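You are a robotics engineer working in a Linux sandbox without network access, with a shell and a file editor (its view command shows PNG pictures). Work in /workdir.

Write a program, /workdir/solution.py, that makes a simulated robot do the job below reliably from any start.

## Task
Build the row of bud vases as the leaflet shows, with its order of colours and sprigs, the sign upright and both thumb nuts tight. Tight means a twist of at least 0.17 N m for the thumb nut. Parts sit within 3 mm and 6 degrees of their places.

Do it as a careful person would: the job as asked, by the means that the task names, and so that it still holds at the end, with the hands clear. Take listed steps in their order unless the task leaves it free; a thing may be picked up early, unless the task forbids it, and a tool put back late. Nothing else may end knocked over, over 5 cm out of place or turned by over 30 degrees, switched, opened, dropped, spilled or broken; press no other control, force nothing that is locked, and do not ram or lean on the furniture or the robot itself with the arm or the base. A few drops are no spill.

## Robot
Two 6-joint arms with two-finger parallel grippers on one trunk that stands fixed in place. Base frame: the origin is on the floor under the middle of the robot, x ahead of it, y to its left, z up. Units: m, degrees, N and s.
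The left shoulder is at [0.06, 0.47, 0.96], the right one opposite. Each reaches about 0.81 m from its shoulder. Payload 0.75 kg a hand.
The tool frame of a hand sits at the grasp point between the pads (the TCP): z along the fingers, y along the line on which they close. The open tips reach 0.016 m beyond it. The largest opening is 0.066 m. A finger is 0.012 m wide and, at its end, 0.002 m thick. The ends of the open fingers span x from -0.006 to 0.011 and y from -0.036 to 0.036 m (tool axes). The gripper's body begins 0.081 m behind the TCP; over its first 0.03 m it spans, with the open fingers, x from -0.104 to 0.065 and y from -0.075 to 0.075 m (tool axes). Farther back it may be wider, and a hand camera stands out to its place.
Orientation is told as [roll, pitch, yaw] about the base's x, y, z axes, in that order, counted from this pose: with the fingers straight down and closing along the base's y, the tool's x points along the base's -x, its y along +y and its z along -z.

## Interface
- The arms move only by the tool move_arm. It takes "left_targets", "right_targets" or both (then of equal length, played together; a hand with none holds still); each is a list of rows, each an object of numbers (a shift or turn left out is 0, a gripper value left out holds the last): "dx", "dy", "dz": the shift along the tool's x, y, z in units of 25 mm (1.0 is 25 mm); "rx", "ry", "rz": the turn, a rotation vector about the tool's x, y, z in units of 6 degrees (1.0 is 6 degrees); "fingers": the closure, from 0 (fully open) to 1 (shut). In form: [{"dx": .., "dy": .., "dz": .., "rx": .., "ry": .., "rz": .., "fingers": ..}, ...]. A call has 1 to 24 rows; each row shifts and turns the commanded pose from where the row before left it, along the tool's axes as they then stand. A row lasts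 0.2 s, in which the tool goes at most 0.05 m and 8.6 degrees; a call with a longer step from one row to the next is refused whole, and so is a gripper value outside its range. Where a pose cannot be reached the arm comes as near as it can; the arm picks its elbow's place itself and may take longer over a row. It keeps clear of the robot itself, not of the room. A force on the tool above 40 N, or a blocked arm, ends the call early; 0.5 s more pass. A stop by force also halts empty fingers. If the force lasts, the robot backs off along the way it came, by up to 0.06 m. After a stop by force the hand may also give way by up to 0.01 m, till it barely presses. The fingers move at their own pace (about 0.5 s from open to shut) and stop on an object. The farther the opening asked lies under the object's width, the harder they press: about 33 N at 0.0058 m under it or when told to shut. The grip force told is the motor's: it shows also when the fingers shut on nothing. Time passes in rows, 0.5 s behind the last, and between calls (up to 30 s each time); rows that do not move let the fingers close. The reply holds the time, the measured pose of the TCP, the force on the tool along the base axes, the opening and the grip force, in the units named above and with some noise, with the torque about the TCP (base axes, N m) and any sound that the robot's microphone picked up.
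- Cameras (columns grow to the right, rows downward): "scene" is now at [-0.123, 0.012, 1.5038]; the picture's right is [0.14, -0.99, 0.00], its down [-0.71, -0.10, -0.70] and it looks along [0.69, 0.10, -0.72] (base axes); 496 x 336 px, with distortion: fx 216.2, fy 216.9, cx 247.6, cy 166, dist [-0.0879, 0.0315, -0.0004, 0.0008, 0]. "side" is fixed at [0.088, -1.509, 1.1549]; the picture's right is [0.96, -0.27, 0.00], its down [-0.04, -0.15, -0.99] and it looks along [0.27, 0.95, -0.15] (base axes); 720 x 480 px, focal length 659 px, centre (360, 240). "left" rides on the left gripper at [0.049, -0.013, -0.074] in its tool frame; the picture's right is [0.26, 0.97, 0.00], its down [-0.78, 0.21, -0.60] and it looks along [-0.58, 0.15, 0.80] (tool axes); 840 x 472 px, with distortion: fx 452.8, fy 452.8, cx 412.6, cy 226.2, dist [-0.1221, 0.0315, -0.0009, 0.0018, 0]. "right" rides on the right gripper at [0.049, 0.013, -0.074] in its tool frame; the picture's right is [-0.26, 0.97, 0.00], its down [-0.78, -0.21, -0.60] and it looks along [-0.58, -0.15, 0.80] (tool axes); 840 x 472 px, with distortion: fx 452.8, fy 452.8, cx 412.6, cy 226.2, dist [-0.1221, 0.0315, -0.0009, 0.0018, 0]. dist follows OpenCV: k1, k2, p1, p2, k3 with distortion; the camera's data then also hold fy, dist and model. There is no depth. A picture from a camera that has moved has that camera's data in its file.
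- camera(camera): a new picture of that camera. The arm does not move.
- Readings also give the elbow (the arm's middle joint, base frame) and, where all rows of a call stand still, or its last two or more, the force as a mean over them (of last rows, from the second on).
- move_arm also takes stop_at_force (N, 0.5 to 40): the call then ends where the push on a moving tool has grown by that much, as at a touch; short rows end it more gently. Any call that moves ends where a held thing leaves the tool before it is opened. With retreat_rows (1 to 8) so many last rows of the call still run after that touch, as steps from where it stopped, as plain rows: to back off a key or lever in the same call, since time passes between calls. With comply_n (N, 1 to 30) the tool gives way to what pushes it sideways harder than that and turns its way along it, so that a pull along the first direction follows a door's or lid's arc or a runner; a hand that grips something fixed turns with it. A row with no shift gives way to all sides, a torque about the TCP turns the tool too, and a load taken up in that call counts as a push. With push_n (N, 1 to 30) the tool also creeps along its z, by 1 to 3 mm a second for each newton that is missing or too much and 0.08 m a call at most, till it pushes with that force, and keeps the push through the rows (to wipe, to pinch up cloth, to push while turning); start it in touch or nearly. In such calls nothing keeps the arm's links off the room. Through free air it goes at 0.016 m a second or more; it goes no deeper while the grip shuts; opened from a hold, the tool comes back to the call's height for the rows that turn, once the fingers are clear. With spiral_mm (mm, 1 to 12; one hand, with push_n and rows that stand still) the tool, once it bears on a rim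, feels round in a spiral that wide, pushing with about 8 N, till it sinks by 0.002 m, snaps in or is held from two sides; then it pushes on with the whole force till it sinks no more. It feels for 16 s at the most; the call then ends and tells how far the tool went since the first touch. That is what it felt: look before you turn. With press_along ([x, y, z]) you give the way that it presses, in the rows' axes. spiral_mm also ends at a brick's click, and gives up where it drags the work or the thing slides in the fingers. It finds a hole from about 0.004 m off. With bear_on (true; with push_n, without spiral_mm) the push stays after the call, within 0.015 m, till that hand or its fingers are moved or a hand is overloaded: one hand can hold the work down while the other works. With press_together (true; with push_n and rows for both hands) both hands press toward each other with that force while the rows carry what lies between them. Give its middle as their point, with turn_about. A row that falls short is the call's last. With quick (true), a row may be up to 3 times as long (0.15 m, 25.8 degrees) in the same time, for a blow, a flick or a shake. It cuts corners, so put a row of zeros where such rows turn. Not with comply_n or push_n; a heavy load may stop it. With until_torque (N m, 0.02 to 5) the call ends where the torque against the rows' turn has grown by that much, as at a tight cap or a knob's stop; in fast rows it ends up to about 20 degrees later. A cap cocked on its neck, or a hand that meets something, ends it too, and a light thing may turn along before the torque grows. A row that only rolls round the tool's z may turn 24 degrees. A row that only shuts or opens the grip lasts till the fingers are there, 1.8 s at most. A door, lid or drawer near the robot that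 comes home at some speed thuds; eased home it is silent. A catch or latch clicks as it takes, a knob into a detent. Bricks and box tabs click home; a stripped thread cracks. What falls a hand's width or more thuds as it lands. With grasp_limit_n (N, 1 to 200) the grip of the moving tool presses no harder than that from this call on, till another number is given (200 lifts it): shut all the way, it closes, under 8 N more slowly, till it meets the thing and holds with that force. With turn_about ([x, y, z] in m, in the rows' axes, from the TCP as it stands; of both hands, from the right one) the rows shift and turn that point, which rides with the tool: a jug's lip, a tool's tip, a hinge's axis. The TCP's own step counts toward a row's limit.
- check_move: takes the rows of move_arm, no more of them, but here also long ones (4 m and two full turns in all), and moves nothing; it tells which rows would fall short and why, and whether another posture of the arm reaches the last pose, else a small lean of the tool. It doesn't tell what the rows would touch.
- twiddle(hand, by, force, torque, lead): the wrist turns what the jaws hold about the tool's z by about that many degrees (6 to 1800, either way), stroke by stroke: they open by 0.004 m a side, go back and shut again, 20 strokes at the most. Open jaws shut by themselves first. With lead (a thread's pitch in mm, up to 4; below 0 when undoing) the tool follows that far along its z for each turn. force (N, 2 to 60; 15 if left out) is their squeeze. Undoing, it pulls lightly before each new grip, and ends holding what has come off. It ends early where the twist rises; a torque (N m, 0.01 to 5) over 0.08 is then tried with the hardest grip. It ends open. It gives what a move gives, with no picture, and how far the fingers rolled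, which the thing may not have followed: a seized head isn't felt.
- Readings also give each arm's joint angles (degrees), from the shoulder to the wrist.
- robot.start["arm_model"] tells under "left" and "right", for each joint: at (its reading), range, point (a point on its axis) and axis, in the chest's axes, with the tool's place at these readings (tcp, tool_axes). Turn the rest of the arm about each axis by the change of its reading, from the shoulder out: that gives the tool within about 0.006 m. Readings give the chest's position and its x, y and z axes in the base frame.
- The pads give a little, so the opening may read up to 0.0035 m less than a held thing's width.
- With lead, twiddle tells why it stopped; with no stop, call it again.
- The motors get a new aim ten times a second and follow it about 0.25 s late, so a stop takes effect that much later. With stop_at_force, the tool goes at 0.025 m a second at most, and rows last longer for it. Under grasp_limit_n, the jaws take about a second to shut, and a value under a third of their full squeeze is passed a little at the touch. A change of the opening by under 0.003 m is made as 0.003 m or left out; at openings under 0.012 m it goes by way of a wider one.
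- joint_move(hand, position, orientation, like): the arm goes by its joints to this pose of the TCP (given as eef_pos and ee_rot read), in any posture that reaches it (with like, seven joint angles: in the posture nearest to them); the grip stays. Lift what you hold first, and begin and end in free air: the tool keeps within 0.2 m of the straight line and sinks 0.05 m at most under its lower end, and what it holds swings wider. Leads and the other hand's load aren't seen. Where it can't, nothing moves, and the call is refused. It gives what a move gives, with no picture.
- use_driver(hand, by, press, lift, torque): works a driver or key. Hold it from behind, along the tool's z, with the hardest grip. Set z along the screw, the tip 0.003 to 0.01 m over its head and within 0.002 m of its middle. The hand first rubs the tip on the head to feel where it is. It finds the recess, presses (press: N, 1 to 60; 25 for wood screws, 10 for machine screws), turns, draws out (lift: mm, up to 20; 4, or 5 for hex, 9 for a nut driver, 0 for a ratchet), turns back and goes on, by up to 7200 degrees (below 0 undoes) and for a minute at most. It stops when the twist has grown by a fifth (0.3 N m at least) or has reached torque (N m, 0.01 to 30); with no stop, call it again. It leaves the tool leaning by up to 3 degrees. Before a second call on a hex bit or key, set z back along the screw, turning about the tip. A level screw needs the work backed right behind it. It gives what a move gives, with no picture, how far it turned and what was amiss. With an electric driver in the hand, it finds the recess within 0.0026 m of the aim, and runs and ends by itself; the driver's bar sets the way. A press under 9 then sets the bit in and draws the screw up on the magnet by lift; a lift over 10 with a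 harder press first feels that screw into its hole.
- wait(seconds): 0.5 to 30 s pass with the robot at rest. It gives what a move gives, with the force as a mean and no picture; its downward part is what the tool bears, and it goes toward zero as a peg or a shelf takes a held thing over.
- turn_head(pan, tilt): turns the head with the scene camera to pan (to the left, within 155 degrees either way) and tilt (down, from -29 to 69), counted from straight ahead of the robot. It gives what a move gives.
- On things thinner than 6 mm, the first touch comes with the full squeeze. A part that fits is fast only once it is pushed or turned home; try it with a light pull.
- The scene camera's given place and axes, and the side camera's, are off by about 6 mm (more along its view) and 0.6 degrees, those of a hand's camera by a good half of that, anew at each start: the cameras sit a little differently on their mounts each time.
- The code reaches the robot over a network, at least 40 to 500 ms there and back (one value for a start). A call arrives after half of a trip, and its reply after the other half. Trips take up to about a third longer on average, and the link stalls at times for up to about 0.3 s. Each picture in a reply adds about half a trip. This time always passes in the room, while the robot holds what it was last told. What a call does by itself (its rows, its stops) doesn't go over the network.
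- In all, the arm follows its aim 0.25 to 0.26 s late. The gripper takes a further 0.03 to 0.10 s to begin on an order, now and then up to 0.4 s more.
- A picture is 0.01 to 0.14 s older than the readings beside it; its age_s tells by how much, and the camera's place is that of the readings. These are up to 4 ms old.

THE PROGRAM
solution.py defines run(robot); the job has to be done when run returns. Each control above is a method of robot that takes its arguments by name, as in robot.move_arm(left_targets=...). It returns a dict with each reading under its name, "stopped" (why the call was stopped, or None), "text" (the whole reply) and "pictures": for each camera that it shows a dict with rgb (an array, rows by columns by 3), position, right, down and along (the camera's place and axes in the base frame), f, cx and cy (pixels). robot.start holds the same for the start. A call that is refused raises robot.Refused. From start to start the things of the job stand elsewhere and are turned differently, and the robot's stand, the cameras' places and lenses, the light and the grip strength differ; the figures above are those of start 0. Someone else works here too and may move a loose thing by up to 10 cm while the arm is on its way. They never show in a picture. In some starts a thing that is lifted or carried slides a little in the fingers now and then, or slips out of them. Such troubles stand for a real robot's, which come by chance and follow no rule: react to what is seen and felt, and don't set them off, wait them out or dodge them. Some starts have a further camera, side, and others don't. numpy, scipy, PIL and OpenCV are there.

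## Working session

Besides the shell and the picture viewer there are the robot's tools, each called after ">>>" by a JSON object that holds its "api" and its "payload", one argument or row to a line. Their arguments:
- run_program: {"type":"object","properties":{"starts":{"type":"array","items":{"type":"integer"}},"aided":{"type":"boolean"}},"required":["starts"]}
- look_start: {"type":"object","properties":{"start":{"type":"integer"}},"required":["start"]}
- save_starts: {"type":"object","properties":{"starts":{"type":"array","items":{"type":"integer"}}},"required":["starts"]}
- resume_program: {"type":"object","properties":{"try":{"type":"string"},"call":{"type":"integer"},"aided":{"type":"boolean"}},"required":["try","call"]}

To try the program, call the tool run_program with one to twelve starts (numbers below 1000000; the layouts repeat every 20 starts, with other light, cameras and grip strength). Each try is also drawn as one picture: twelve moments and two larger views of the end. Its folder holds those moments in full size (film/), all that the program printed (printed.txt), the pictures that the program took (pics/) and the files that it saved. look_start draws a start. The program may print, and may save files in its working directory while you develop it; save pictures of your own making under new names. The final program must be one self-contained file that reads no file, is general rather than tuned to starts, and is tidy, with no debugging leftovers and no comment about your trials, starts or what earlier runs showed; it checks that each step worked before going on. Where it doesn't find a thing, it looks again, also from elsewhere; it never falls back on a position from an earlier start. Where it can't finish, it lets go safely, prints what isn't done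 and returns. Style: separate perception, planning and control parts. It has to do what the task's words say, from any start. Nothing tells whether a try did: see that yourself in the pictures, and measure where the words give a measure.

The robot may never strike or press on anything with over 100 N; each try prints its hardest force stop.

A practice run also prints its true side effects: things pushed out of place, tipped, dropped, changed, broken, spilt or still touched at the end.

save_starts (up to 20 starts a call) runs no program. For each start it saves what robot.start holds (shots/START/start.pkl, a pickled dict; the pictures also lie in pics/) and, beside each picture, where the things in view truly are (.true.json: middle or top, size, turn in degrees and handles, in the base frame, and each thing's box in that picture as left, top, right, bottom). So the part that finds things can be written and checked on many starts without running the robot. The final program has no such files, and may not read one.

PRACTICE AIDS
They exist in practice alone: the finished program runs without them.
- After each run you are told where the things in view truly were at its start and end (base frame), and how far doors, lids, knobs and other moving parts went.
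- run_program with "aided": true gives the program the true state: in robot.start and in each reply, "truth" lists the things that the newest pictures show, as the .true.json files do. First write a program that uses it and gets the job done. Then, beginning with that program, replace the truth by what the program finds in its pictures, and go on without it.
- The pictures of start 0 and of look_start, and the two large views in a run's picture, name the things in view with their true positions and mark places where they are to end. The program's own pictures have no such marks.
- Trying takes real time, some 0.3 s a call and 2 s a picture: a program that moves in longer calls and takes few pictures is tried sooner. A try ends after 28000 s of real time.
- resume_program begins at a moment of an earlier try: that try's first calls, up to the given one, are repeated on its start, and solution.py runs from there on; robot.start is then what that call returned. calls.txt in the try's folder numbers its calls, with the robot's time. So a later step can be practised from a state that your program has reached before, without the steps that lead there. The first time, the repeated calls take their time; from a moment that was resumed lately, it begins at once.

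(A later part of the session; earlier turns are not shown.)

```bash
cd /workdir && cat src/i_plan.py
```

```text
# =====================================================================================
# Planning: viewpoints, grips and routes
# =====================================================================================

PAD = np.array([0.003, 0, 0.010])  # where the fingers bear, in the tool's axes
APPROACH = 0.05                    # the straight way of the fingers to a part
HOVER = 0.016                      # how far above a seat a part arrives
ANY_TURN = tuple(range(0, 360, 15))
FINE_TURNS = tuple(range(0, 360, 4))
QUARTER_TURNS = (0, 90, 180, 270)


def hand_axes(heading, tilt):
    """Fingers down, then swung forward by tilt, with forward lying along heading."""
    return rotation(Z * heading) @ rotation(-Y * tilt) @ FINGERS_DOWN


@dataclass(eq=False)
class Hold:
    tool: np.ndarray  # in the part's axes
    cost: float


def holds(spots, tilts, heading=0):
    """Every way to have the pads at one of the spots with one of the tilts; the first is the best."""
    result = []
    for spot, tilt in itertools.product(spots, tilts):
        tool = pose(np.array(spot) * MM, hand_axes(heading * DEG, tilt * DEG)) @ pose(-PAD)
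        off = length(np.subtract(spot, spots[0])) / 35
        result.append(Hold(tool, ((tilt - tilts[0]) / 30) ** 2 + off + off ** 2))
    return result


def makeshifts(heights, tilts):
    """Holds, tilted either way, that only serve to turn a part over or to draw it nearer."""
    spots = [(0, 0, height) for height in heights]
    return [Hold(hold.tool, 4) for hold in holds(spots, (*tilts, *np.negative(tilts)))]


@dataclass
class Handling:
    """How a kind of part is gripped, in millimetres, newtons and degrees, in its own axes."""
    width: float
    openings: tuple            # to come to it, and to leave it
    force: float
    play: float                # how far it may slide down and still be held well
    turns: tuple               # those about its upright axis that leave it as good as before
    holds: list
    makeshifts: list = ()
    feet: tuple = ((0, 0, 0),)
    shut: float = 0            # the opening asked for, which spares a thin part the full squeeze

    @property
    def slim(self):
        """The camera of the hand that holds such a part cannot tell how it lies."""
        return self.width < 10


HANDLING = {
    "post": Handling(18, (36, 36), 30, 11, QUARTER_TURNS, holds([(0, 0, 66)], (15, 0, 30, 45, 60)),
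                     makeshifts((62, 40), (50, 65, 90))),
    "vase": Handling(17.6, (34, 34), 20, 8, ANY_TURN, holds([(0, 0, 82)], (25, 15, 35, 45, 55, 65)),
                     makeshifts((80,), (45, 65, 90, 125))),
    "sign": Handling(5, (26, 12), 35, 6, (0, 180), holds([(0, 0, 27)], (8, 0, 15, 22, 30), 90),
                     feet=((0, 33, 0), (0, -33, 0))),
    "rail": Handling(38, (54, 54), 60, 4, (0, 180),
                     holds([(0, y, 8) for y in (-54, -70, -86, 0)], (35, 20, 30, 40, 45, 50), 90),
                     feet=((0, 177, 0), (0, -177, 0))),
    "nut": Handling(24, (36, 36), 60, 4, ANY_TURN, holds([(-2, 0, 9.5)], (0,)),
                    makeshifts((12,), (25, 40, 50)) + makeshifts((8,), (90,))
                    + makeshifts((4,), (130, 140, 165))),
    "sprig": Handling(4, (14, 14), 8, 25, FINE_TURNS,
                      holds([(0, 0, 108), (0, 0, 114)], (60, 52, 45, 68, 76)),
                      makeshifts((90,), (50, 90, 125)), shut=1.8),
}


class Seat:
    """A place for a part: it enters depth above that, leaning by lean, and is pressed with force."""

    def __init__(self, carrier, local, depth=0.0, force=0, slack=2.2, lean=0):
        self.carrier, self.local, self.force = carrier, local, force
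        self.depth, self.slack, self.lean = depth * MM, slack * MM, lean * DEG

    @property
    def pose(self):
        return self.carrier.pose @ self.local

    @property
    def entry(self):
        return self.pose @ pose(axes=rotation(Y * self.lean))

    def misses(self, part):
        """How far the part's feet lie above their places, and how far beside them."""
        feet = np.array(HANDLING[part.kind].feet) * MM
        offsets = carry(inverse(self.carrier.pose) @ part.pose, feet)[:, None] - carry(self.local, feet)
        return offsets[..., 2].max(), np.linalg.norm(offsets[..., :2], axis=2).min(1).max()

    def holds(self, part):
        if not part.known:
            return False
        height, aside = self.misses(part)
        own, turns = inverse(self.pose) @ part.pose, np.array(HANDLING[part.kind].turns) * DEG
        askew = np.abs(wrap(yaw_of(own) - turns)).min() if len(turns) <= 4 else 0
        lean = 20 * DEG if self.slack > 5 * MM else 6 * DEG + abs(self.lean) * part.held
        return max(abs(height), aside) < self.slack + 0.8 * MM and max(askew, tilt_of(own)) < lean


@dataclass
class Move:
    """How a hand takes a part to a seat."""
    hand: Hand
    tool: np.ndarray  # in the part's axes
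    seat: Seat
    turn: np.ndarray  # of the part against the seat's axes
    cost: float = 0.0


def seats_by_leaflet(world):
    def at(*place):
        return pose(np.array(place) * MM)

    base, seats = world.base, {}
    post_foot, vase_foot = BASE_HEIGHT - SOCKET_DEPTH, BASE_HEIGHT - SEAT_DEPTH
    for post, nut, y in zip(world.posts, world.nuts, SOCKET_YS):
        seats[post] = Seat(base, at(ROW_X, y, post_foot), SOCKET_DEPTH, 8)
        seats[nut] = Seat(post, at(0, 0, POST_SHOULDER + RAIL_HEIGHT), NUT_TRAVEL)
    for vase, y in zip(world.vases, SEAT_YS):
        seats[vase] = Seat(base, at(ROW_X, y, vase_foot), SEAT_DEPTH, 4)
    for sprig, k in zip(world.sprigs, itertools.chain(*SPRIG_SEATS.values())):
        seats[sprig] = Seat(world.vases[k], at(0, 0, VASE_FLOOR), VASE_HEIGHT - VASE_FLOOR, slack=16)
    # The sign goes in leaning forward, which keeps the knuckles off the vases behind it.
    seats[world.sign] = Seat(base, at(SLOT_X, 0, BASE_HEIGHT - SLOT_DEPTH), SLOT_DEPTH, 5, lean=-4)
    shoulders = post_foot + POST_SHOULDER
    seats[world.rail] = Seat(base, at(ROW_X, 0, shoulders), vase_foot + VASE_HEIGHT - shoulders, 5)
    return seats


def backed(tool, distance):
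    return tool @ pose(-Z * distance)


@cache
def gripper_points(opening):
    """Points over the gripper's outside, in the tool's axes."""
    points = []
    for sign in (1, -1):
        sections = finger_sections(sign) * MM + Y * sign * opening / 2
        sections = np.concatenate([sections, (sections + np.roll(sections, 1, axis=1)) / 2], axis=1)
        points += [*np.linspace(sections[0], sections[1], 9), *np.linspace(*sections[2:], 3)]
    for low, high in GRIPPER_BLOCKS:
        block = lattice(*(np.linspace(a, b, (b - a) // 22 + 2) for a, b in zip(low, high)))
        points.append(block[((block == low) | (block == high)).any(1)] * MM)
    return np.vstack(points)


class Planner:
    WRIST_REACH = 0.598
    STOPOVER_COST = 3

    def __init__(self, world):
        self.world = world

    @staticmethod
    def strain(hand, tool):
        """Zero for an easy posture, growing toward the arm's limits, infinite beyond them."""
        readings = (hand.angles_for(tool) - hand.errors[:6]) / DEG
        _, shoulder, elbow, forearm, pitch, roll = np.abs(readings)
        if shoulder > 69 or not 32 < elbow < 150 or forearm > 115 or not 14 < pitch < 120 or roll > 155:
            return np.inf
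        return (max(0, shoulder / 2.5 - 26) ** 2 + max(0, 3 - elbow / 20) ** 2
                + max(0, 2.3 - pitch / 15) ** 2 + (forearm / 148) ** 2 + (roll / 148) ** 2)

    def obstacles(self, *ignored):
        """A part that is lost counts where it was last."""
        world = self.world
        bodies = world.surroundings, world.platform, world.tray, *world.racks.values(), *world.parts
        return [body for body in bodies
                if (body.located or body.parent) and not any(map(body.rides_on, ignored))]

    @staticmethod
    def clearance(tools, points, obstacles, enough):
        """The least gap, up to enough, between points that ride on the tool and the obstacles."""
        points = np.vstack([carry(tool, points) for tool in tools])
        for body in obstacles:
            local, corners = carry(inverse(body.pose), points), body.shape.corners
            near = ((local > corners.min(0) - enough) & (local < corners.max(0) + enough)).all(1)
            if near.any():
                enough = min(enough, body.shape.gaps(local[near]).min())
            if enough < -2 * MM:
                break
        return enough

    def room(self, hand, tools, enough):
        """The clearance of a hand, with what it holds, from the things and the other hand."""
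        held, points = self.world.held_by(hand), gripper_points(hand.opening)
        if held:
            points = np.vstack([points, carry(held.local, held.shape.surface())])
        obstacles = self.obstacles(hand) + self.world.other(hand).solids
        return self.clearance(tools, points, obstacles, enough)

    def viewpoint(self, hand, target, distance, swing=0, tilt=20):
        """A reachable, clear pose that shows target beside the fingers, as near as can be to the
        one asked for; swing, from the arm's own line, and tilt are in degrees."""
        outward = target - hand.shoulder
        line = np.arctan2(outward[1], outward[0])
        sight = unit((-0.45, 0.12 * SIDES[hand.side], 0.9))
        changes = lattice(np.arange(0, 0.3, 0.02), around(60, 15), around(45, 15))
        for farther, swung, tilted in changes[np.argsort(np.abs(changes) @ (500, 1, 1))]:
            axes = hand_axes(line + (swing + swung) * DEG, (tilt + tilted) * DEG)
            tool = pose(target - axes @ (hand.camera.local[:3, 3] + (distance + farther) * sight), axes)
            if self.strain(hand, tool) < 3 and self.room(hand, [tool], 0.03) > 0.025:
                return tool
        return None

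    def next_move(self, part, origin, goal):
        """The first move on the best way to a goal, with as few stopovers on the table as will do."""
        handling, reach, ahead = HANDLING[part.kind], cache(partial(self._reach, part)), {goal: 0.0}

        def best_from(start):
            moves = []
            for seat, hand in itertools.product(ahead, self.world.hands.values()):
                for hold in [*handling.holds, *(() if seat is goal else handling.makeshifts)]:
                    placing, turn = reach(seat, hand, hold, handling.openings[seat is goal])
                    if placing < np.inf:
                        taking, taken = reach(start, hand, hold, handling.openings[0])
                        if taking < np.inf:
                            moves.append(Move(hand, taken @ hold.tool, seat, turn @ taken.T,
                                              taking + hold.cost + placing + ahead[seat]))
            return min(moves, key=lambda move: move.cost, default=None)

        standing, lying = self._stopovers(part)
        for stops in ([], standing, standing + lying, standing + lying, lying):
            onward = {stop: best_from(stop) for stop in stops}
            ahead.update({stop: move.cost + self.STOPOVER_COST for stop, move in onward.items() if move})
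            if move := best_from(origin):
                return move
        return None

    def set_down(self, part, seats):
        """The move to the first of the seats, or else a stopover, that suits a part as it is held."""
        hold = Hold(inverse(part.local), 0)
        for seat in itertools.chain(seats, *self._stopovers(part)):
            cost, turn = self._reach(part, seat, part.parent, hold, HANDLING[part.kind].openings[1])
            if cost < np.inf:
                return Move(part.parent, hold.tool, seat, turn)
        return None

    def _reach(self, part, seat, hand, hold, opening):
        """The cost of a hold at a seat, with its ways in and out, and the part's best turn for it."""
        lift, options = seat.depth + HOVER, []
        for angle in HANDLING[part.kind].turns:
            turn = level_pose(0, 0, 0, angle * DEG)
            tool = seat.entry @ turn @ hold.tool
            if tool[2, 2] < -0.1 and abs(tool[2, 1]) < 0.3:
                strain = max(self.strain(hand, shifted(tool, Z * up)) for up in (0, lift))
                strain += 0.3 * self.strain(hand, backed(tool, APPROACH)) + (tool[2, 1] / 0.25) ** 2
                options.append((strain, tool, turn))
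        best, points, others = (np.inf, None), gripper_points(opening * MM), self.obstacles(part)
        for strain, tool, turn in sorted(options, key=lambda option: option[0]):
            if strain >= best[0]:
                break
            way = [backed(tool, APPROACH * share) for share in (0, 0.2, 0.5, 1)]
            way += [shifted(way[-1], Z * up) for up in (0.015, 0.04)]
            way += [shifted(tool, Z * lift * share) for share in (0.2, 0.5, 1)]
            gap = self.clearance(way, points, others, 0.012)
            cost = strain + 3 * (1 - gap / 0.012) ** 2
            if gap > MM and cost < best[0]:
                best = cost, turn
        return best

    def _stopovers(self, part):
        """Free seats on the table before the tray: those to stand a part on, and those to lay it on."""
        points, others, stops = part.shape.surface(), self.obstacles(part), ([], [])
        for pitch, height, _ in RESTS[part.kind]:
            for turn in range(0, 360, 30) if pitch % 180 else (0,):
                attitude = resting(part, pitch, height, turn)
                x = -192 * MM - carry(attitude, points)[:, 0].max()
                for y in (-20, -250, 210) if pitch else (-20, 20, -60, 70, -110, -250, 210):
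                    local = shifted(attitude, (x, y * MM, -TRAY_HEIGHT * MM))
                    stop = Seat(self.world.tray, local, slack=8)
                    if self.clearance([stop.pose], points, others[1:], 0.03) > 0.02:
                        stops[pitch > 0].append(stop)
        return stops

    def origin(self, part):
        """The seat that a part is in now."""
        depth = (self.rise(part) - HOVER) / MM
        return Seat(part.parent, part.local, depth, 2, 3) if depth else Seat(part.parent, part.local, slack=8)

    def rise(self, part):
        """How far a part has to be lifted to come free of a rack or seat."""
        points, others = part.shape.surface(), self.obstacles(part)
        caught = [up + 4 * MM for up in np.arange(0, 0.1, 4 * MM)
                  if self.clearance([shifted(part.pose, Z * up)], points, others, MM) < -2 * MM]
        return HOVER + max(caught, default=0)

    def straight(self, hand, start, goal, step):
        """Joint angles along a straight line, at most step apart, drawn in where it is too far."""
        gap, path = difference(goal, start), []
        count = int(max(length(gap[:3]), length(gap[3:]) * 0.3) / step) + 1
        for k in range(count):
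            tool = blend(start, goal, (k + 1) / count)
            wrist = backed(tool, Chain.LINKS[4:, 2].sum())[:3, 3] - hand.parent.position
            excess = length(wrist[:2]) - np.sqrt(max(self.WRIST_REACH ** 2 - wrist[2] ** 2, 0.01))
            path.append(hand.angles_for(shifted(tool, -unit(wrist * (1, 1, 0)) * max(excess, 0))))
        return path

    def route(self, hand, goal, margin):
        """Joint angles up, across and down to a tool pose, as low as the things between allow."""
        start, best = hand.pose, (0, None)
        for height in [0, *(max(start[2, 3], goal[2, 3]) + np.arange(0, 0.22, 0.015))]:
            first, last = (shifted(end, Z * max(0, height - end[2, 3])) for end in (start, goal))
            up = self.straight(hand, start, first, 0.015)
            down = self.straight(hand, last, last, 1) + self.straight(hand, last, goal, 0.015)
            count = int(np.abs((down[0] - up[-1]) * (0.7, 0.7, 0.5, 0.3, 0.3, 0.3)).max() / 0.02) + 3
            across = np.linspace(up[-1], down[0], count)[1:-1]
            gap = self.room(hand, [hand.tool_at(angles) for angles in across], margin)
            if gap > best[0] + MM:
                best = gap, [*up, *across, down[0], *down]
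            if gap >= margin:
                break
        return best[1]
```

```bash
cd /workdir && cat src/g_view.py dev/H.py dev/full.py dev/build.py
```

```text
# =====================================================================================
# Perception: fitting the world model to a picture, and searching a picture for a part
# =====================================================================================

@dataclass
class EdgeSamples:
    points: np.ndarray
    pixels: np.ndarray
    normals: np.ndarray
    owners: np.ndarray
    edges: np.ndarray


@dataclass
class Evidence:
    """How much of a body's outline is in sight, and how well the picture agrees with it."""
    samples: int = 0
    edges: float = 0.0
    colour: float = 0.0

    @property
    def confirms(self):
        return self.samples >= 12 and self.edges > 0.6 - 0.6 * min(self.colour, 0.33)

    @property
    def convinces(self):
        return self.confirms and self.samples >= 25 and self.colour > 0.3

    @property
    def refutes(self):
        return self.samples >= 40 and self.edges < 0.25 and self.colour < 0.3


class View:
    """A picture together with the camera's place in the world model, while that stands still."""

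    def __init__(self, world, camera, picture):
        self.world, self.camera, self.picture = world, camera, picture
        self.evidence = {}

    def pixels(self, points):
        return self.picture.project(carry(inverse(self.camera.pose), points))

    def hidden(self, points, bodies, margin):
        eye, hidden = self.camera.position, np.zeros(len(points), bool)
        for body in bodies:
            into = inverse(body.pose)
            hidden |= body.shape.hides(carry(into, eye), carry(into, points), margin)
        return hidden

    def mask(self, bodies, margin=1.2 * MM, cell=4):
        """Takes what these bodies cover out of the picture's free area."""
        picture = self.picture
        rows, columns = np.arange(0, picture.height, cell), np.arange(0, picture.width, cell)
        far = carry(self.camera.pose, picture.rays(lattice(rows, columns)[:, ::-1] + cell / 2))
        covered = self.hidden(far, bodies, margin).reshape(len(rows), len(columns))
        picture.free[covered.repeat(cell, 0).repeat(cell, 1)[:picture.height, :picture.width]] = 0

    def balance_colours(self):
        tray = self.world.tray
        points = carry(tray.pose, lattice(around(0.16, 0.01), around(0.42, 0.01), (0,)))
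        points = points[self.picture.shows(self.pixels(points))]
        points = points[~self.hidden(points, self.world.things()[1:], 6 * MM)]
        if len(points) >= 20:
            self.picture.pine_tone = np.median(
                self.picture.tones[self.picture.cells(self.pixels(points))], axis=0)

    def fit_all(self):
        """Fits the well-known bodies together, which fixes the camera, then each of the others."""
        world, before = self.world, self.world.state()
        things = world.things()
        camera_doubt = length(world.doubt(self.camera, world.tray, self.camera.at(0, 0, 200)[:3, 3])[:3])
        vague = [body for body in things[1:] if world.own_doubt(body) > max(2 * MM, camera_doubt)]
        self.fit([body for body in things if not any(map(body.rides_on, vague))])
        if camera_doubt > 3 * MM and self.agreement() < 0.6:
            world.restore(before)
            self.evidence = {body: Evidence() for body in things}
            return
        self.balance_colours()
        for body in vague:
            self.fit([other for other in things
                      if other is body or (other.rides_on(body) and other not in vague)])
        for body, evidence in self.evidence.items():
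            evidence.colour = self._colour_of(body)

    def agreement(self, bodies=None, enough=200):
        """The share of the edges in sight that the picture bears out; low where there are few."""
        seen = [self.evidence.get(body, Evidence()) for body in bodies or self.world.things()]
        return sum(e.samples * e.edges for e in seen) / max(sum(e.samples for e in seen), enough)

    def fit(self, bodies, sweep=True):
        """Corrects the world model by the edges of those of the bodies that the picture bears out."""
        prior = self.world.state()
        starts = self._starts(bodies) if sweep else [np.zeros(len(prior[1]))]
        tries = [self._refine(bodies, prior, start, (7, 7, 3, 1)[len(starts) == 1:]) for start in starts]
        change, covariance, evidence = max(tries, key=lambda outcome: sum(
            found.samples * (found.edges - 0.2) for found in outcome[2].values()))
        borne_out = [body for body in bodies
                     if evidence[body].samples >= 12 and evidence[body].edges > 0.35]
        if any(evidence[body].samples for body in bodies if body not in borne_out):
            change, covariance, _ = self._refine(borne_out, prior, change, (1,))
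        self.world.restore((prior[0], covariance), change)
        for body in bodies:
            evidence[body].colour = self._colour_of(body)
        self.evidence.update(evidence)

    def refit(self, body, doubts, about=None, gain=0.04):
        """Lets a body shift by each of the doubts in turn, where its edges then agree better by gain."""
        before, riders = self.world.state(), self.world.riders(body)
        best = self.agreement(riders, 1), before, dict(self.evidence)
        for doubt in doubts:
            self.world.restore(before)
            self.world.unsettle(body, doubt, about)
            self.fit(riders)
            agreement = self.agreement(riders, 1)
            if agreement > best[0] + gain and (self.evidence[body].confirms or self.agreement(riders) > 0.6):
                best = agreement, self.world.state(), dict(self.evidence)
        self.world.restore(best[1])
        self.evidence = best[2]
        return self.evidence[body].confirms

    def search(self, body, parent, attitudes, places, doubt, candidates=4):
        """Looks for a body at every attitude and place, given in the axes of its carrier."""
        before, best = self.world.state(), None
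        frame = np.eye(4) if parent is None else parent.pose
        for found in self._likely_poses(body, frame, attitudes, places, candidates):
            about = pose(carry(found, body.shape.middle), frame[:3, :3])
            self.world.put(body, parent, inverse(frame) @ found, doubt, about)
            self.fit(self.world.riders(body), sweep=False)
            evidence = self.evidence[body]
            merit = evidence.edges + 0.5 * evidence.colour
            if evidence.convinces and (best is None or merit > best[0]):
                best = merit, self.world.state(), dict(self.evidence)
            self.world.restore(before)
        if best is None:
            self.evidence[body] = Evidence()
            return False
        self.world.restore(best[1])
        self.evidence = best[2]
        return True

    def _colour_of(self, body):
        others = [other for other in self.world.things() if not other.rides_on(body)]
        values = []
        for colour, points in body.shape.patches:
            points = carry(body.pose, points)
            points = points[self.picture.shows(self.pixels(points))]
            if len(points):
                points = points[~self.hidden(points, others, -MM)]
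                values.extend(self.picture.likeness(self.pixels(points), colour))
        return float(np.mean(values)) if len(values) >= 2 else 0.5

    def _edge_pixels(self, points, tangents):
        """Pixels and normals of edge points, and the pixels that a metre of edge takes up."""
        pixels = self.pixels(points)
        steps = (self.pixels(points + tangents * 1e-4) - pixels) * 1e4
        return pixels, unit(steps[..., ::-1] * (1, -1)), np.linalg.norm(steps, axis=-1)

    def _sample(self, bodies, gap):
        """Points on the bodies' visible edges, about gap pixels apart."""
        eye, rows = self.camera.position, [np.zeros((0, 9))]
        for owner, body in enumerate(bodies):
            frame = body.pose
            points, tangents, edges, spacing = body.shape.outline(carry(inverse(frame), eye))
            points = carry(frame, points)
            pixels, normals, scale = self._edge_pixels(points, tangents @ frame[:3, :3].T)
            marks = np.floor(np.cumsum(np.minimum(scale * spacing / gap, 1)))
            keep = (np.diff(marks, prepend=-1) > 0) & self.picture.shows(pixels)
            rows.append(np.c_[points, pixels, normals, edges * 0 + owner, edges + 100 * owner][keep])
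        rows = np.vstack(rows)
        if len(rows):
            rows = rows[~self.hidden(rows[:, :3], {*self.world.things(), *bodies}, -0.6 * MM)]
        return EdgeSamples(rows[:, :3], rows[:, 3:5], rows[:, 5:7], *rows[:, 7:].T.astype(int))

    def _rates(self, bodies, samples):
        """Pixels that each sample moves across its edge: for each state number, and for a metre."""
        slopes = np.stack([((self.pixels(samples.points + axis * 1e-5) - samples.pixels)
                            * samples.normals).sum(1) * 1e5 for axis in (X, Y, Z)], axis=1)
        by_twist = np.c_[slopes, np.cross(samples.points, slopes)]
        rates, camera = np.zeros((len(slopes), len(self.world.covariance))), self.camera.twists()
        for owner in np.unique(samples.owners):
            own = samples.owners == owner
            rates[own] = by_twist[own] @ (bodies[owner].twists() - camera)
        return rates, np.linalg.norm(slopes, axis=1)

    def _starts(self, bodies, count=5):
        """Promising changes of state, from a sweep along the three most doubtful ways."""
        covariance, samples = self.world.covariance, self._sample(bodies, 10)
        unchanged = np.zeros(len(covariance))
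        if len(samples.points) < 5:
            return [unchanged]
        rates = self._rates(bodies, samples)[0]
        values, vectors = np.linalg.eigh(rates @ covariance @ rates.T)
        values, vectors = np.maximum(values[-3:], 1e-12), vectors[:, -3:]
        sizes = np.sqrt(values / len(rates))
        if sizes[-1] < 3:
            return [unchanged]
        ways = covariance @ rates.T @ vectors / np.sqrt(values)
        twists = np.array([(body.twists() - self.camera.twists()) @ ways for body in bodies])
        twists = twists[samples.owners].transpose(2, 0, 1)
        shifts = twists[..., :3] + np.cross(twists[..., 3:], samples.points)
        steps = np.maximum(3 / sizes, 0.2)
        grid = lattice(*(around(3, step) for step in steps))
        scores = []
        for part in np.array_split(grid, len(grid) // 500 + 1):
            pixels = self.pixels(samples.points + np.tensordot(part, shifts, 1))
            nearness = self.picture.nearness(pixels, samples.normals, 3 if sizes[-1] < 15 else 5)
            scores.extend(np.where(self.picture.shows(pixels), nearness, 0.2).mean(1))
        scores, starts = np.array(scores) - 0.004 * (grid ** 2).sum(1), []
        while len(starts) < count and scores.max() > 0:
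            best = grid[scores.argmax()]
            starts.append(ways @ best)
            scores[np.linalg.norm((grid - best) / steps, axis=1) < 2.1] = 0
        return starts or [unchanged]

    def _refine(self, bodies, prior, change, widths):
        """An iterated Kalman update; each round matches edges within fewer pixels."""
        covariance = prior[1]
        for width in widths:
            self.world.restore(prior, change)
            samples = self._sample(bodies, 4)
            if len(samples.points) < 8:
                return 0 * change, covariance, {body: Evidence() for body in bodies}
            rates, scale = self._rates(bodies, samples)
            used = np.flatnonzero(np.abs(rates).max(0) * np.sqrt(np.abs(np.diag(covariance))) > 1e-6)
            rates, own = rates[:, used], covariance[np.ix_(used, used)]
            blur = np.hypot(0.7, 0.3 * MM * scale)
            slack = np.minimum(width, 1.5 * np.sqrt(np.abs((rates @ own * rates).sum(1))))
            reach = int(2.5 * np.hypot(blur, slack).max()) + 1
            offsets, clearness = self.picture.edges_across(samples.pixels, samples.normals, reach)
            offsets += (rates @ change[used])[:, None]
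            shared = 1 + 0.18 * np.bincount(samples.edges)[samples.edges]  # one edge, one error
            for share in (1, 0.8, 0.6, 0.45):
                sigma = np.hypot(blur, share * slack)
                misses = (offsets - (rates @ change[used])[:, None]) / sigma[:, None]
                matches = clearness * np.exp(-0.5 * misses ** 2)
                matches /= matches.sum(1, keepdims=True) + 0.1
                weighted = rates.T / (sigma ** 2 * shared)
                information = weighted * matches.sum(1) @ rates
                gain = np.linalg.solve(np.eye(len(used)) + own @ information, covariance[used]).T
                change = gain @ (weighted @ (matches * offsets).sum(1))
        covariance = covariance - gain @ information @ covariance[used]
        counts = np.bincount(samples.owners, minlength=len(bodies))
        totals = np.bincount(samples.owners, matches.sum(1), len(bodies))
        evidence = {body: Evidence(int(count), float(total / max(count, 1)))
                    for body, count, total in zip(bodies, counts, totals)}
        return change, (covariance + covariance.T) / 2, evidence

    def _likely_poses(self, body, frame, attitudes, places, count):
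        """Poses ranked first by colour, then by edges, that do not cut into another body."""
        picture, places = self.picture, places @ frame[:3, :3].T
        attitudes = [frame @ attitude for attitude in attitudes]
        colour = np.zeros((len(attitudes), len(places)))
        for k, attitude in enumerate(attitudes):
            values = []
            for name, points in body.shape.patches:
                pixels = self.pixels(places[:, None] + carry(attitude, points))
                values.append(np.where(picture.shows(pixels), picture.likeness(pixels, name), 0.25))
            colour[k] = np.hstack(values).mean(1)
        scores, tiles = np.zeros_like(colour), np.rint(places / 0.05) @ (1, 100, 0)
        for k, attitude in enumerate(attitudes):
            alike = colour[k] > max(0.3, 0.6 * colour.max())
            alike[alike] = self._vacant(body, attitude, places[alike])
            for tile in np.unique(tiles[alike]):
                chosen = alike & (tiles == tile)
                eye = carry(inverse(attitude), self.camera.position - places[chosen].mean(0))
                points, tangents = body.shape.outline(eye)[:2]
                stride = len(points) // 80 + 1
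                pixels, normals, _ = self._edge_pixels(
                    places[chosen, None] + carry(attitude, points[::stride]),
                    tangents[::stride] @ attitude[:3, :3].T)
                nearness = np.where(picture.shows(pixels), picture.nearness(pixels, normals, 3), 0.3)
                scores[k, chosen] = nearness.mean(1) + 0.5 * colour[k, chosen]
        poses = []
        while len(poses) < count and scores.max() > 0:
            k, place = np.unravel_index(scores.argmax(), scores.shape)
            poses.append(shifted(attitudes[k], places[place]))
            scores[max(k - 1, 0):k + 2, np.linalg.norm(places - places[place], axis=1) < 8 * MM] = 0
        return poses

    def _vacant(self, body, attitude, places):
        probes = carry(attitude, np.vstack([points for _, points in body.shape.patches]))
        points = (places[:, None] + probes).reshape(-1, 3)
        inside = np.zeros(len(points), bool)
        for other in self.world.things():
            if not other.rides_on(body):
                inside |= other.shape.gaps(carry(inverse(other.pose), points)) < -MM
        return inside.reshape(-1, len(probes)).mean(1) < 0.2


"""dev harness: logging robot, overlays, checkpoints"""
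import S
from S import *
import traceback,gzip
class D: calls=0;looks=0;log=None;job=None;truth=None;clock=0;pics=0
def log(*a): print(*a,file=D.log,flush=True)
def mm(v): return '('+' '.join(f'{x*1e3:.1f}' for x in v)+')'
def d6(e): return mm(e[:3])+'('+' '.join(f'{x/DEG:.1f}' for x in e[3:])+')'
def ev(v,*ps): return ' '.join(f'{p.kind}:{e.samples},{e.edges*100:.0f},{e.colour*100:.0f}' for p in ps for e in [v.evidence.get(p,Evidence())])
S.ev=ev;S.D=D;S.log=log;S.mm=mm;S.d6=d6
class Spy:
    def __init__(s,r): s.r=r;s.start=r.start;s.Refused=r.Refused
    def __reduce__(s): return (int,())
    def __getattr__(s,n):
        def f(**k):
            try: o=getattr(s.r,n)(**k)
            except s.r.Refused as e: D.calls+=1;log('REFUSED',n,e);raise
            D.calls+=1;D.clock=o.get('clock',D.clock)
            if o.get('truth'): D.truth=o['truth']
            if n=='camera': D.data=o['pictures'][k['camera']]
            extra={a:b for a,b in o.items() if not a.startswith(('left','right','chest','head')) and a not in('text','pictures','truth','clock','taken','stopped')}
            if o.get('stopped') or extra or n=='twiddle': log(f'#{D.calls}',n,o.get('stopped'),{a:b for a,b in extra.items() if not a.startswith('stopped')})
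            print(D.calls,n,o['text'].replace('\n',' | '),file=D.text,flush=True)
            return o
        return f
def save_view(v,before):
    D.looks+=1;im=overlay(v,2 if v.camera.name=='scene' else 1);cv2.imwrite(f'v{D.looks:03d}.jpg',im)
    ev=' '.join(f"{b.name.replace(' vase','').replace(' ','')[:5]}:{e.samples},{e.edges*100:.0f},{e.colour*100:.0f}" for b,e in v.evidence.items() if (e.samples>=25 and not e.confirms and b.kind!='rack'))
    log(f'  v{D.looks} #{D.calls} {v.camera.name[0]}',ev)
def hook():
    look=Eyes.look;ft=Eyes.find_tray;pic=Link.picture
    def picture(s,c):
        p=pic(s,c);d=dict(D.data);d['rgb']=cv2.imencode('.jpg',d['rgb'],[cv2.IMWRITE_JPEG_QUALITY,98,cv2.IMWRITE_JPEG_SAMPLING_FACTOR,cv2.IMWRITE_JPEG_SAMPLING_FACTOR_444])[1]
        with gzip.open(f'w{D.looks+1:03d}.gz','wb',1) as f: pickle.dump((s.world,c,d),f)
        return p
    def l(s,*a,**k): v=look(s,*a,**k);save_view(v,None);return v
    def t(s,*a,**k): v=ft(s,*a,**k);save_view(v,None);return v
    fo=Arm.follow
    def follow(s,path,*a,**k):
        q0=s.angles;tr=s.lead.weights.copy();a0=s.aim;se=np.zeros(6);last=q0
        for p in path: mv=np.abs(p-last)>.04*DEG;se=np.where(mv,np.sign(p-last),se);last=np.where(mv,p,last)
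        held=s.hand.world.held_by(s.hand)
        try: return fo(s,path,*a,**k)
        finally:
            cmd=lambda a:Chain.solve(shifted(a,-s.hand.shoulder))+s.hand.misreading(s.hand.loads)
            pickle.dump(dict(side=s.side,call=D.calls,q0=q0,path=np.array(path),q=s.angles,c0=cmd(a0),c=cmd(s.aim),senses=se,held=held and held.kind,trim=tr,push=k.get('push'),loads=s.hand.loads),D.moves);D.moves.flush()
    Arm.follow=follow;D.moves=open('moves.pkl','wb')
    Eyes.look=l;Eyes.find_tray=t;Link.picture=picture
def checkpoint(name):
    pickle.dump((D.job,D.calls,D.looks),open(f'ck_{name}.pkl','wb'));log(f'== {name} call {D.calls} t {D.clock}')
S.checkpoint=checkpoint
class Grip: pass
S.Grip=Grip
def refresh(w):
    if not hasattr(w,'platform'): w.platform=Body(w,'platform',platform_shape(),local=np.eye(4))
    new={b.name:b.shape for b in World().bodies if b.kind!='finger'}
    for b in w.bodies:
        if b.name in new: b.shape=new[b.name]
    for h in w.hands.values():
        for s,f in h.fingers.items(): f.shape=finger_shape(s)
def main(robot,script,resume=None):
    D.log=open('log.txt','w');D.text=open('text.txt','w');hook();spy=Spy(robot)
    try:
        if resume:
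            s=os.getcwd().split('start')[-1].split('_')[0]
            D.job,D.calls,D.looks=pickle.load(open(glob.glob(f'/workdir/runs/{resume[0]}_start{s}/ck_{resume[1]}.pkl')[0],'rb'));D.job.scout.link.robot=spy;refresh(D.job.world)
        else: D.job=Job(spy)
        script(D.job)
    except Exception: log(traceback.format_exc());print('EXC')
    log('end call',D.calls,'t',D.clock)
def drops(plan):
    """practice: lets go of parts in mid-carry. plan: {part: [share or None, ...]} for its successive carries"""
    fo=Arm.follow
    def follow(s,path,*a,**k):
        part=s.hand.world.held_by(s.hand)
        if plan.get(part) and length(s.hand.tool_at(path[-1])[:2,3]-s.hand.position[:2])>.06:
            share=plan[part].pop(0)
            if share is not None:
                fo(s,path[:max(1,int(len(path)*share))]);log('DROP',part.name,mm(part.position));f=HANDLING[part.kind]
                s.set_fingers((f.width+(40 if part.kind=='sprig' else 8))*MM);s.set_fingers(f.shut*MM);raise Setback('dropped for practice')
        return fo(s,path,*a,**k)
    Arm.follow=follow
def go_on(j,last=0):
    """runs the steps, skipping those that fail"""
    while len(j.steps)>last:
        if not j._carry_out(*j.steps[0]):
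            log('FAILED',j.steps[0][0]);return False
        del j.steps[0];checkpoint(f's{len(j.steps)}')
    return True
import sys; sys.path.insert(0,'/workdir/dev')
from H import *
def run(robot): main(robot,lambda j:j.run())
"""concatenates src into one file without the dev lines"""
import glob,re,sys
t='\n\n\n'.join(open(f).read().strip('\n') for f in sorted(glob.glob('/workdir/src/*.py')))+'\n'
t=re.sub(r'^ *(log|checkpoint)\(.*\n','',t,flags=re.M)
compile(t,'s','exec');open(sys.argv[1] if len(sys.argv)>1 else '/workdir/solution.py','w').write(t);print(t.count('\n'),'lines')
```

```bash
cd /workdir && cat src/j_control.py && ls runs | tail -8 && grep -n -A40 "v199\|v200" runs/029_start4/log.txt | head -90
```

```text
# =====================================================================================
# Control: the link to the robot, and moves of its soft arms
# =====================================================================================

class Setback(Exception):
    """A step did not work out; the text says what was seen or felt."""


class Link:
    """Passes calls to the robot and keeps the world model's hands in step with the replies."""

    def __init__(self, robot, world):
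        self.robot, self.world, self.readings = robot, world, {}
        self._take(robot.start)
        self.mounts = {}
        for side in SIDES:
            picture = Picture(self.robot.camera(camera=side)["pictures"][side])
            self.mounts[side] = inverse(self.told_pose(side)) @ picture.told_pose

    def call(self, name, **arguments):
        try:
            return self._take(getattr(self.robot, name)(**arguments))
        except self.robot.Refused as refusal:
            raise Setback(f"{name} was refused: {refusal}") from refusal

    def picture(self, camera):
        picture = Picture(self.robot.camera(camera=camera)["pictures"][camera])
        if camera in SIDES:
            hand = self.world.hands[camera]
            hand.read(picture.told_pose @ inverse(self.mounts[camera]), hand.opening)
        else:
            self.world.head.local = picture.told_pose
        return picture

    def told_pose(self, side):
        turn = Rotation.from_euler("xyz", self.readings[f"{side}_ee_rot"], degrees=True)
        return pose(self.readings[f"{side}_eef_pos"], turn.as_matrix() @ FINGERS_DOWN)

    def _take(self, reply):
        self.readings.update({key: value for key, value in reply.items() if key != "pictures"})
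        for side, hand in self.world.hands.items():
            hand.read(self.told_pose(side), self.readings[f"{side}_grip_width"])
        return reply


class Lead:
    """How far each joint must be aimed past its goal against sag and friction, learnt as it moves."""

    # Degrees for each joint: fixed, for a N m of load, for the way it moves, and for both together.
    USUAL = np.array([[0, 0, 0.28, 0], [0, -0.13, 0.2, 0.06], [0, -0.14, 0.38, 0],
                      [0, -0.3, 0.12, 0], [0, -0.5, 0.12, 0], [0, 0, 0.28, 0]])
    DOUBT = np.array([[0.05, 0, 0.06, 0], [0.15, 0.02, 0.1, 0.01], [0.15, 0.03, 0.1, 0.01],
                      [0.05, 0.2, 0.05, 0.1], [0.05, 0.2, 0.05, 0.1], [0.1, 0, 0.1, 0]])

    def __init__(self):
        self.weights = self.USUAL.copy()
        self.covariances = np.array([np.diag(row ** 2) for row in self.DOUBT])

    def predict(self, loads, senses):
        return (self.weights * self._terms(loads, senses)).sum(1) * DEG

    def learn(self, loads, senses, misses, noise):
        self.loosen(0.03)
        for k in np.flatnonzero(senses):
            terms = self._terms(loads, senses)[k]
            share = self.covariances[k] @ terms
            gain = share / (terms @ share + noise ** 2)
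            self.weights[k] += gain * np.clip(misses[k] / DEG, -0.8, 0.8)
            self.covariances[k] -= np.outer(gain, share)

    def loosen(self, degrees):
        self.covariances[:, 0, 0] += degrees ** 2

    @staticmethod
    def _terms(loads, senses):
        return np.c_[np.ones(6), loads, senses, senses * np.abs(loads)]


class Arm:
    STIFFNESS = np.array([43, 265, 227, 78, 60, 10.4])  # N m for a radian
    ROW_UNITS = spread(25, 6)
    ROW_GRAIN = spread(0.1, 0.1)
    ROW_KEYS = ("dx", "dy", "dz", "rx", "ry", "rz")
    ROWS_A_CALL = 24

    def __init__(self, link, planner, hand):
        self.link, self.planner, self.hand, self.side = link, planner, hand, hand.side
        self.aim = link.told_pose(self.side)
        self.aim_known = False
        self.lead = Lead()

    @property
    def angles(self):
        return self.hand.chain.angles

    @property
    def twist(self):
        """The torque with which the wrist turns forward, its own friction included."""
        return -float(self.link.readings[f"{self.side}_wrist_torque"] @ self.hand.pose[:3, 2])

    def travel(self, goal, margin=0.02, opening=None):
        if not self.aim_known:
            self.take_aim()
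        path = None if goal is None else self.planner.route(self.hand, goal, margin)
        if path is None:
            raise Setback(f"the {self.side} hand has no clear way")
        self.follow(path, opening)
        if length(goal[:3, 3] - self.hand.position) > 0.025:
            raise Setback(f"the {self.side} hand did not get where it was sent")

    def slide(self, goal, step=0.01, **options):
        self.follow(self.planner.straight(self.hand, self.hand.pose, goal, step), **options)

    def settle(self, goal, tolerance, points=(PAD,), tries=6):
        """Nudges the hand till points given in its axes are within tolerance of their places."""
        far_misses = 0
        for _ in range(tries):
            misses = carry(goal, points) - carry(self.hand.pose, points)
            if np.linalg.norm(misses * (1, 1, 0.6), axis=1).max() < tolerance:
                return
            self.slide(goal)
            far_misses = far_misses + 1 if length(goal[:3, 3] - self.hand.position) > 3.5 * MM else 0
            if far_misses == 2:
                raise Setback(f"something holds the {self.side} hand up")

    def follow(self, path, opening=None, push=None):
        """Drives through true joint angles; push, a force on the work, marks a move in touch."""
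        aims, last, senses = [], self.angles, np.zeros(6)
        for angles in path:
            steps = angles - last
            moved = np.abs(steps) > 0.04 * DEG
            senses, last = np.where(moved, np.sign(steps), senses), np.where(moved, angles, last)
            aims.append(self._aim_for(angles, senses, push))
        self._send(aims + aims[-1:], opening, len(aims) // 2)
        if push is None:
            noise = 0.13 + 0.05 * np.abs(steps).max() / DEG
            self.lead.learn(self.hand.loads, senses, path[-1] - self.angles, noise)

    def roll(self, angle, pace, torque=None):
        """Turns the wrist alone, by at most pace a row; tells whether the torque ended the turn."""
        options = {} if torque is None else {"until_torque": torque}
        count = int(abs(angle) / pace) + 1
        step = round(angle / count / DEG, 1) * DEG
        rows = [{"rz": step / self.ROW_UNITS[5]}] * count
        self.aim = self.aim @ level_pose(0, 0, 0, step * count)
        return self._play(rows, **options)

    def press(self, force):
        self.slide(shifted(self.hand.pose, -Z * 0.5 * MM), push=-Z * force)

    def set_fingers(self, opening, force=None):
        """First aims so that the hand stays where it is and presses on nothing."""
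        options = {} if force is None else {"grasp_limit_n": force}
        self._send([self._aim_for(self.angles)] * (4 if force is None else 7), opening, 2, **options)

    def take_aim(self):
        """Rows count on from the robot's own aim, which only a move to a named pose tells."""
        aim = self._aim_for(self.angles)
        turn = Rotation.from_matrix(aim[:3, :3] @ FINGERS_DOWN).as_euler("xyz", degrees=True)
        self.link.call("joint_move", hand=self.side, position=aim[:3, 3].tolist(),
                       orientation=turn.tolist(), like=self.link.readings[f"{self.side}_joint angles"])
        self.aim, self.aim_known = aim, True

    def _aim_for(self, angles, senses=np.zeros(6), push=None):
        chain = Chain(angles)
        loads = Chain(angles - self.hand.errors[:6]).loads()
        lead = self.lead.predict(loads, senses)
        if push is not None:
            lead += push @ chain.jacobian(carry(chain.tool, PAD))[:3] / self.STIFFNESS
        return shifted(Chain(angles - self.hand.misreading(loads) + lead).tool, self.hand.shoulder)

    def _send(self, aims, opening=None, opening_row=0, **options):
        rows = []
        for aim in aims:
            start, gap = self.aim, difference(aim, self.aim)
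            count = int(max(length(gap[:3]) / 0.048, length(gap[3:]) / (8.2 * DEG))) + 1
            for k in range(count):
                step = difference(inverse(self.aim) @ blend(start, aim, (k + 1) / count), np.eye(4))
                step = np.rint(step / self.ROW_GRAIN) * self.ROW_GRAIN
                rows.append(dict(zip(self.ROW_KEYS, (step / self.ROW_UNITS).round(7).tolist())))
                self.aim = self.aim @ displaced(np.eye(4), step)
        if opening is not None:
            rows[opening_row]["fingers"] = float(np.clip(1 - opening / FULL_OPENING, 0, 1))
        for first in range(0, len(rows), self.ROWS_A_CALL):
            self._play(rows[first:first + self.ROWS_A_CALL], **options)

    def _play(self, rows, **options):
        """Tells whether the torque asked for ended the rows; any other stop is a setback."""
        stopped = self.link.call("move_arm", **{f"{self.side}_targets": rows}, **options)["stopped"]
        if stopped:
            self.aim, self.aim_known = self._aim_for(self.angles), False
            if "torque grew" not in stopped:
                raise Setback(stopped.split(";")[0])
        return bool(stopped)


024_start18
025_start11
025_start15
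025_start4
026_start4
027_start4
028_start4
029_start4
146:  v199 #1003 l 
147-   gap (0.6 0.4)
148:  v200 #1010 r flowe:69,12,14 flowe:62,16,12 flowe:58,3,20
149-TRACK tray (534.2 13.9 749.1)(0.0 0.0 -0.1) 0.7047645486335662
150-#1020 move_arm stopped in row 4 (right hand): the held thing left the tool; the commanded pose is now the measured one {}
151-#1022 move_arm stopped in row 5 (right hand): the held thing left the tool; the commanded pose is now the measured one {}
152-EX stem X | 2.5/200: 12.5,0.0 | X | 2.5/200: 2.2,31.2 | 1.8/200: 2.7,0.0 | 1.8/200: 1.3,0.1 | 1.8/200: 2.5,0.0 | 1.2/200: 0.0,24.7 | 2.5/8: 2.0,0.0 | 2.5/8: 2.0,0.1 | 1.8/8: 2.0,0.1 | 1.8/8: 2.0,0.2 | 1.8/8: 2.0,0.0 | 1.2/8: 0.0,5.7 | 0/6: 0.0,5.5 | 0/6: 0.0,2.3 | 0/7: 0.0,4.7 | 0/7: 0.0,4.2
153-money plant sprig right tilt 60 (0.0 0.0 108.0) (648.2 -361.7 749.0) 
154-  v201 #1055 r base:34,26,23
155-  v202 #1059 r base:51,44,14
156-  v203 #1066 r base:48,39,7
157-   hold 0.0034 (-0.9 0.9 -0.7)(-0.4 0.2 -1.1) sprig:65,80,73 vase:16,58,39
158-  v204 #1068 r 
159-   hold 0.0034 (-1.0 0.9 -0.6)(-0.3 0.1 -1.3) sprig:65,80,78 vase:7,76,54
160-DROP money plant sprig (595.0 -157.6 929.2)
161-#1071 move_arm None {'heard': 'thud'}
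162-SETBACK place the money plant sprig dropped for practice 1072
163-== x1072 call 1072 t 1977.0
164-  v205 #1077 r flowe:51,41,29
165-  v206 #1082 l 
166-  v207 #1087 r nut:55,37,93 purpl:42,33,50 money:34,45,11 flowe:52,47,19
167-  v208 #1090 r white:36,36,50 money:36,41,7
168-  v209 #1092 r 
169-  v210 #1094 r base:59,33,79
170-examined money plant sprig (633.8 -121.2 752.7)(-74.7 58.5 83.1) [(101, 0.8, 0.57), (104, 0.81, 0.65), (109, 0.79, 0.59)]
171-SETBACK place the money plant sprig there is no way to grip the money plant sprig 1094
172-== x1094 call 1094 t 2031.9
173-  v211 #1097 r flowe:50,41,28
174-  v212 #1102 l 
175-  v213 #1107 r money:79,6,76 flowe:61,16,92
176-  v214 #1109 r money:38,32,9
177-  v215 #1111 r 
178-  v216 #1113 r base:61,38,78
179-examined money plant sprig (633.1 -120.3 752.9)(-74.8 59.0 82.6) [(99, 0.8, 0.57), (104, 0.8, 0.64), (109, 0.78, 0.6)]
180-SETBACK place the money plant sprig there is no way to grip the money plant sprig 1113
181-== x1113 call 1113 t 2091.5
182-  v217 #1116 r 
183-  v218 #1121 l 
184-  v219 #1126 r 
185-  v220 #1128 r 
186-  v221 #1130 r 
187-  v222 #1132 r 
188-examined money plant sprig (634.8 -118.3 753.0)(-75.0 59.3 82.4) [(98, 0.79, 0.58), (103, 0.79, 0.64), (99, 0.8, 0.58)]
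```

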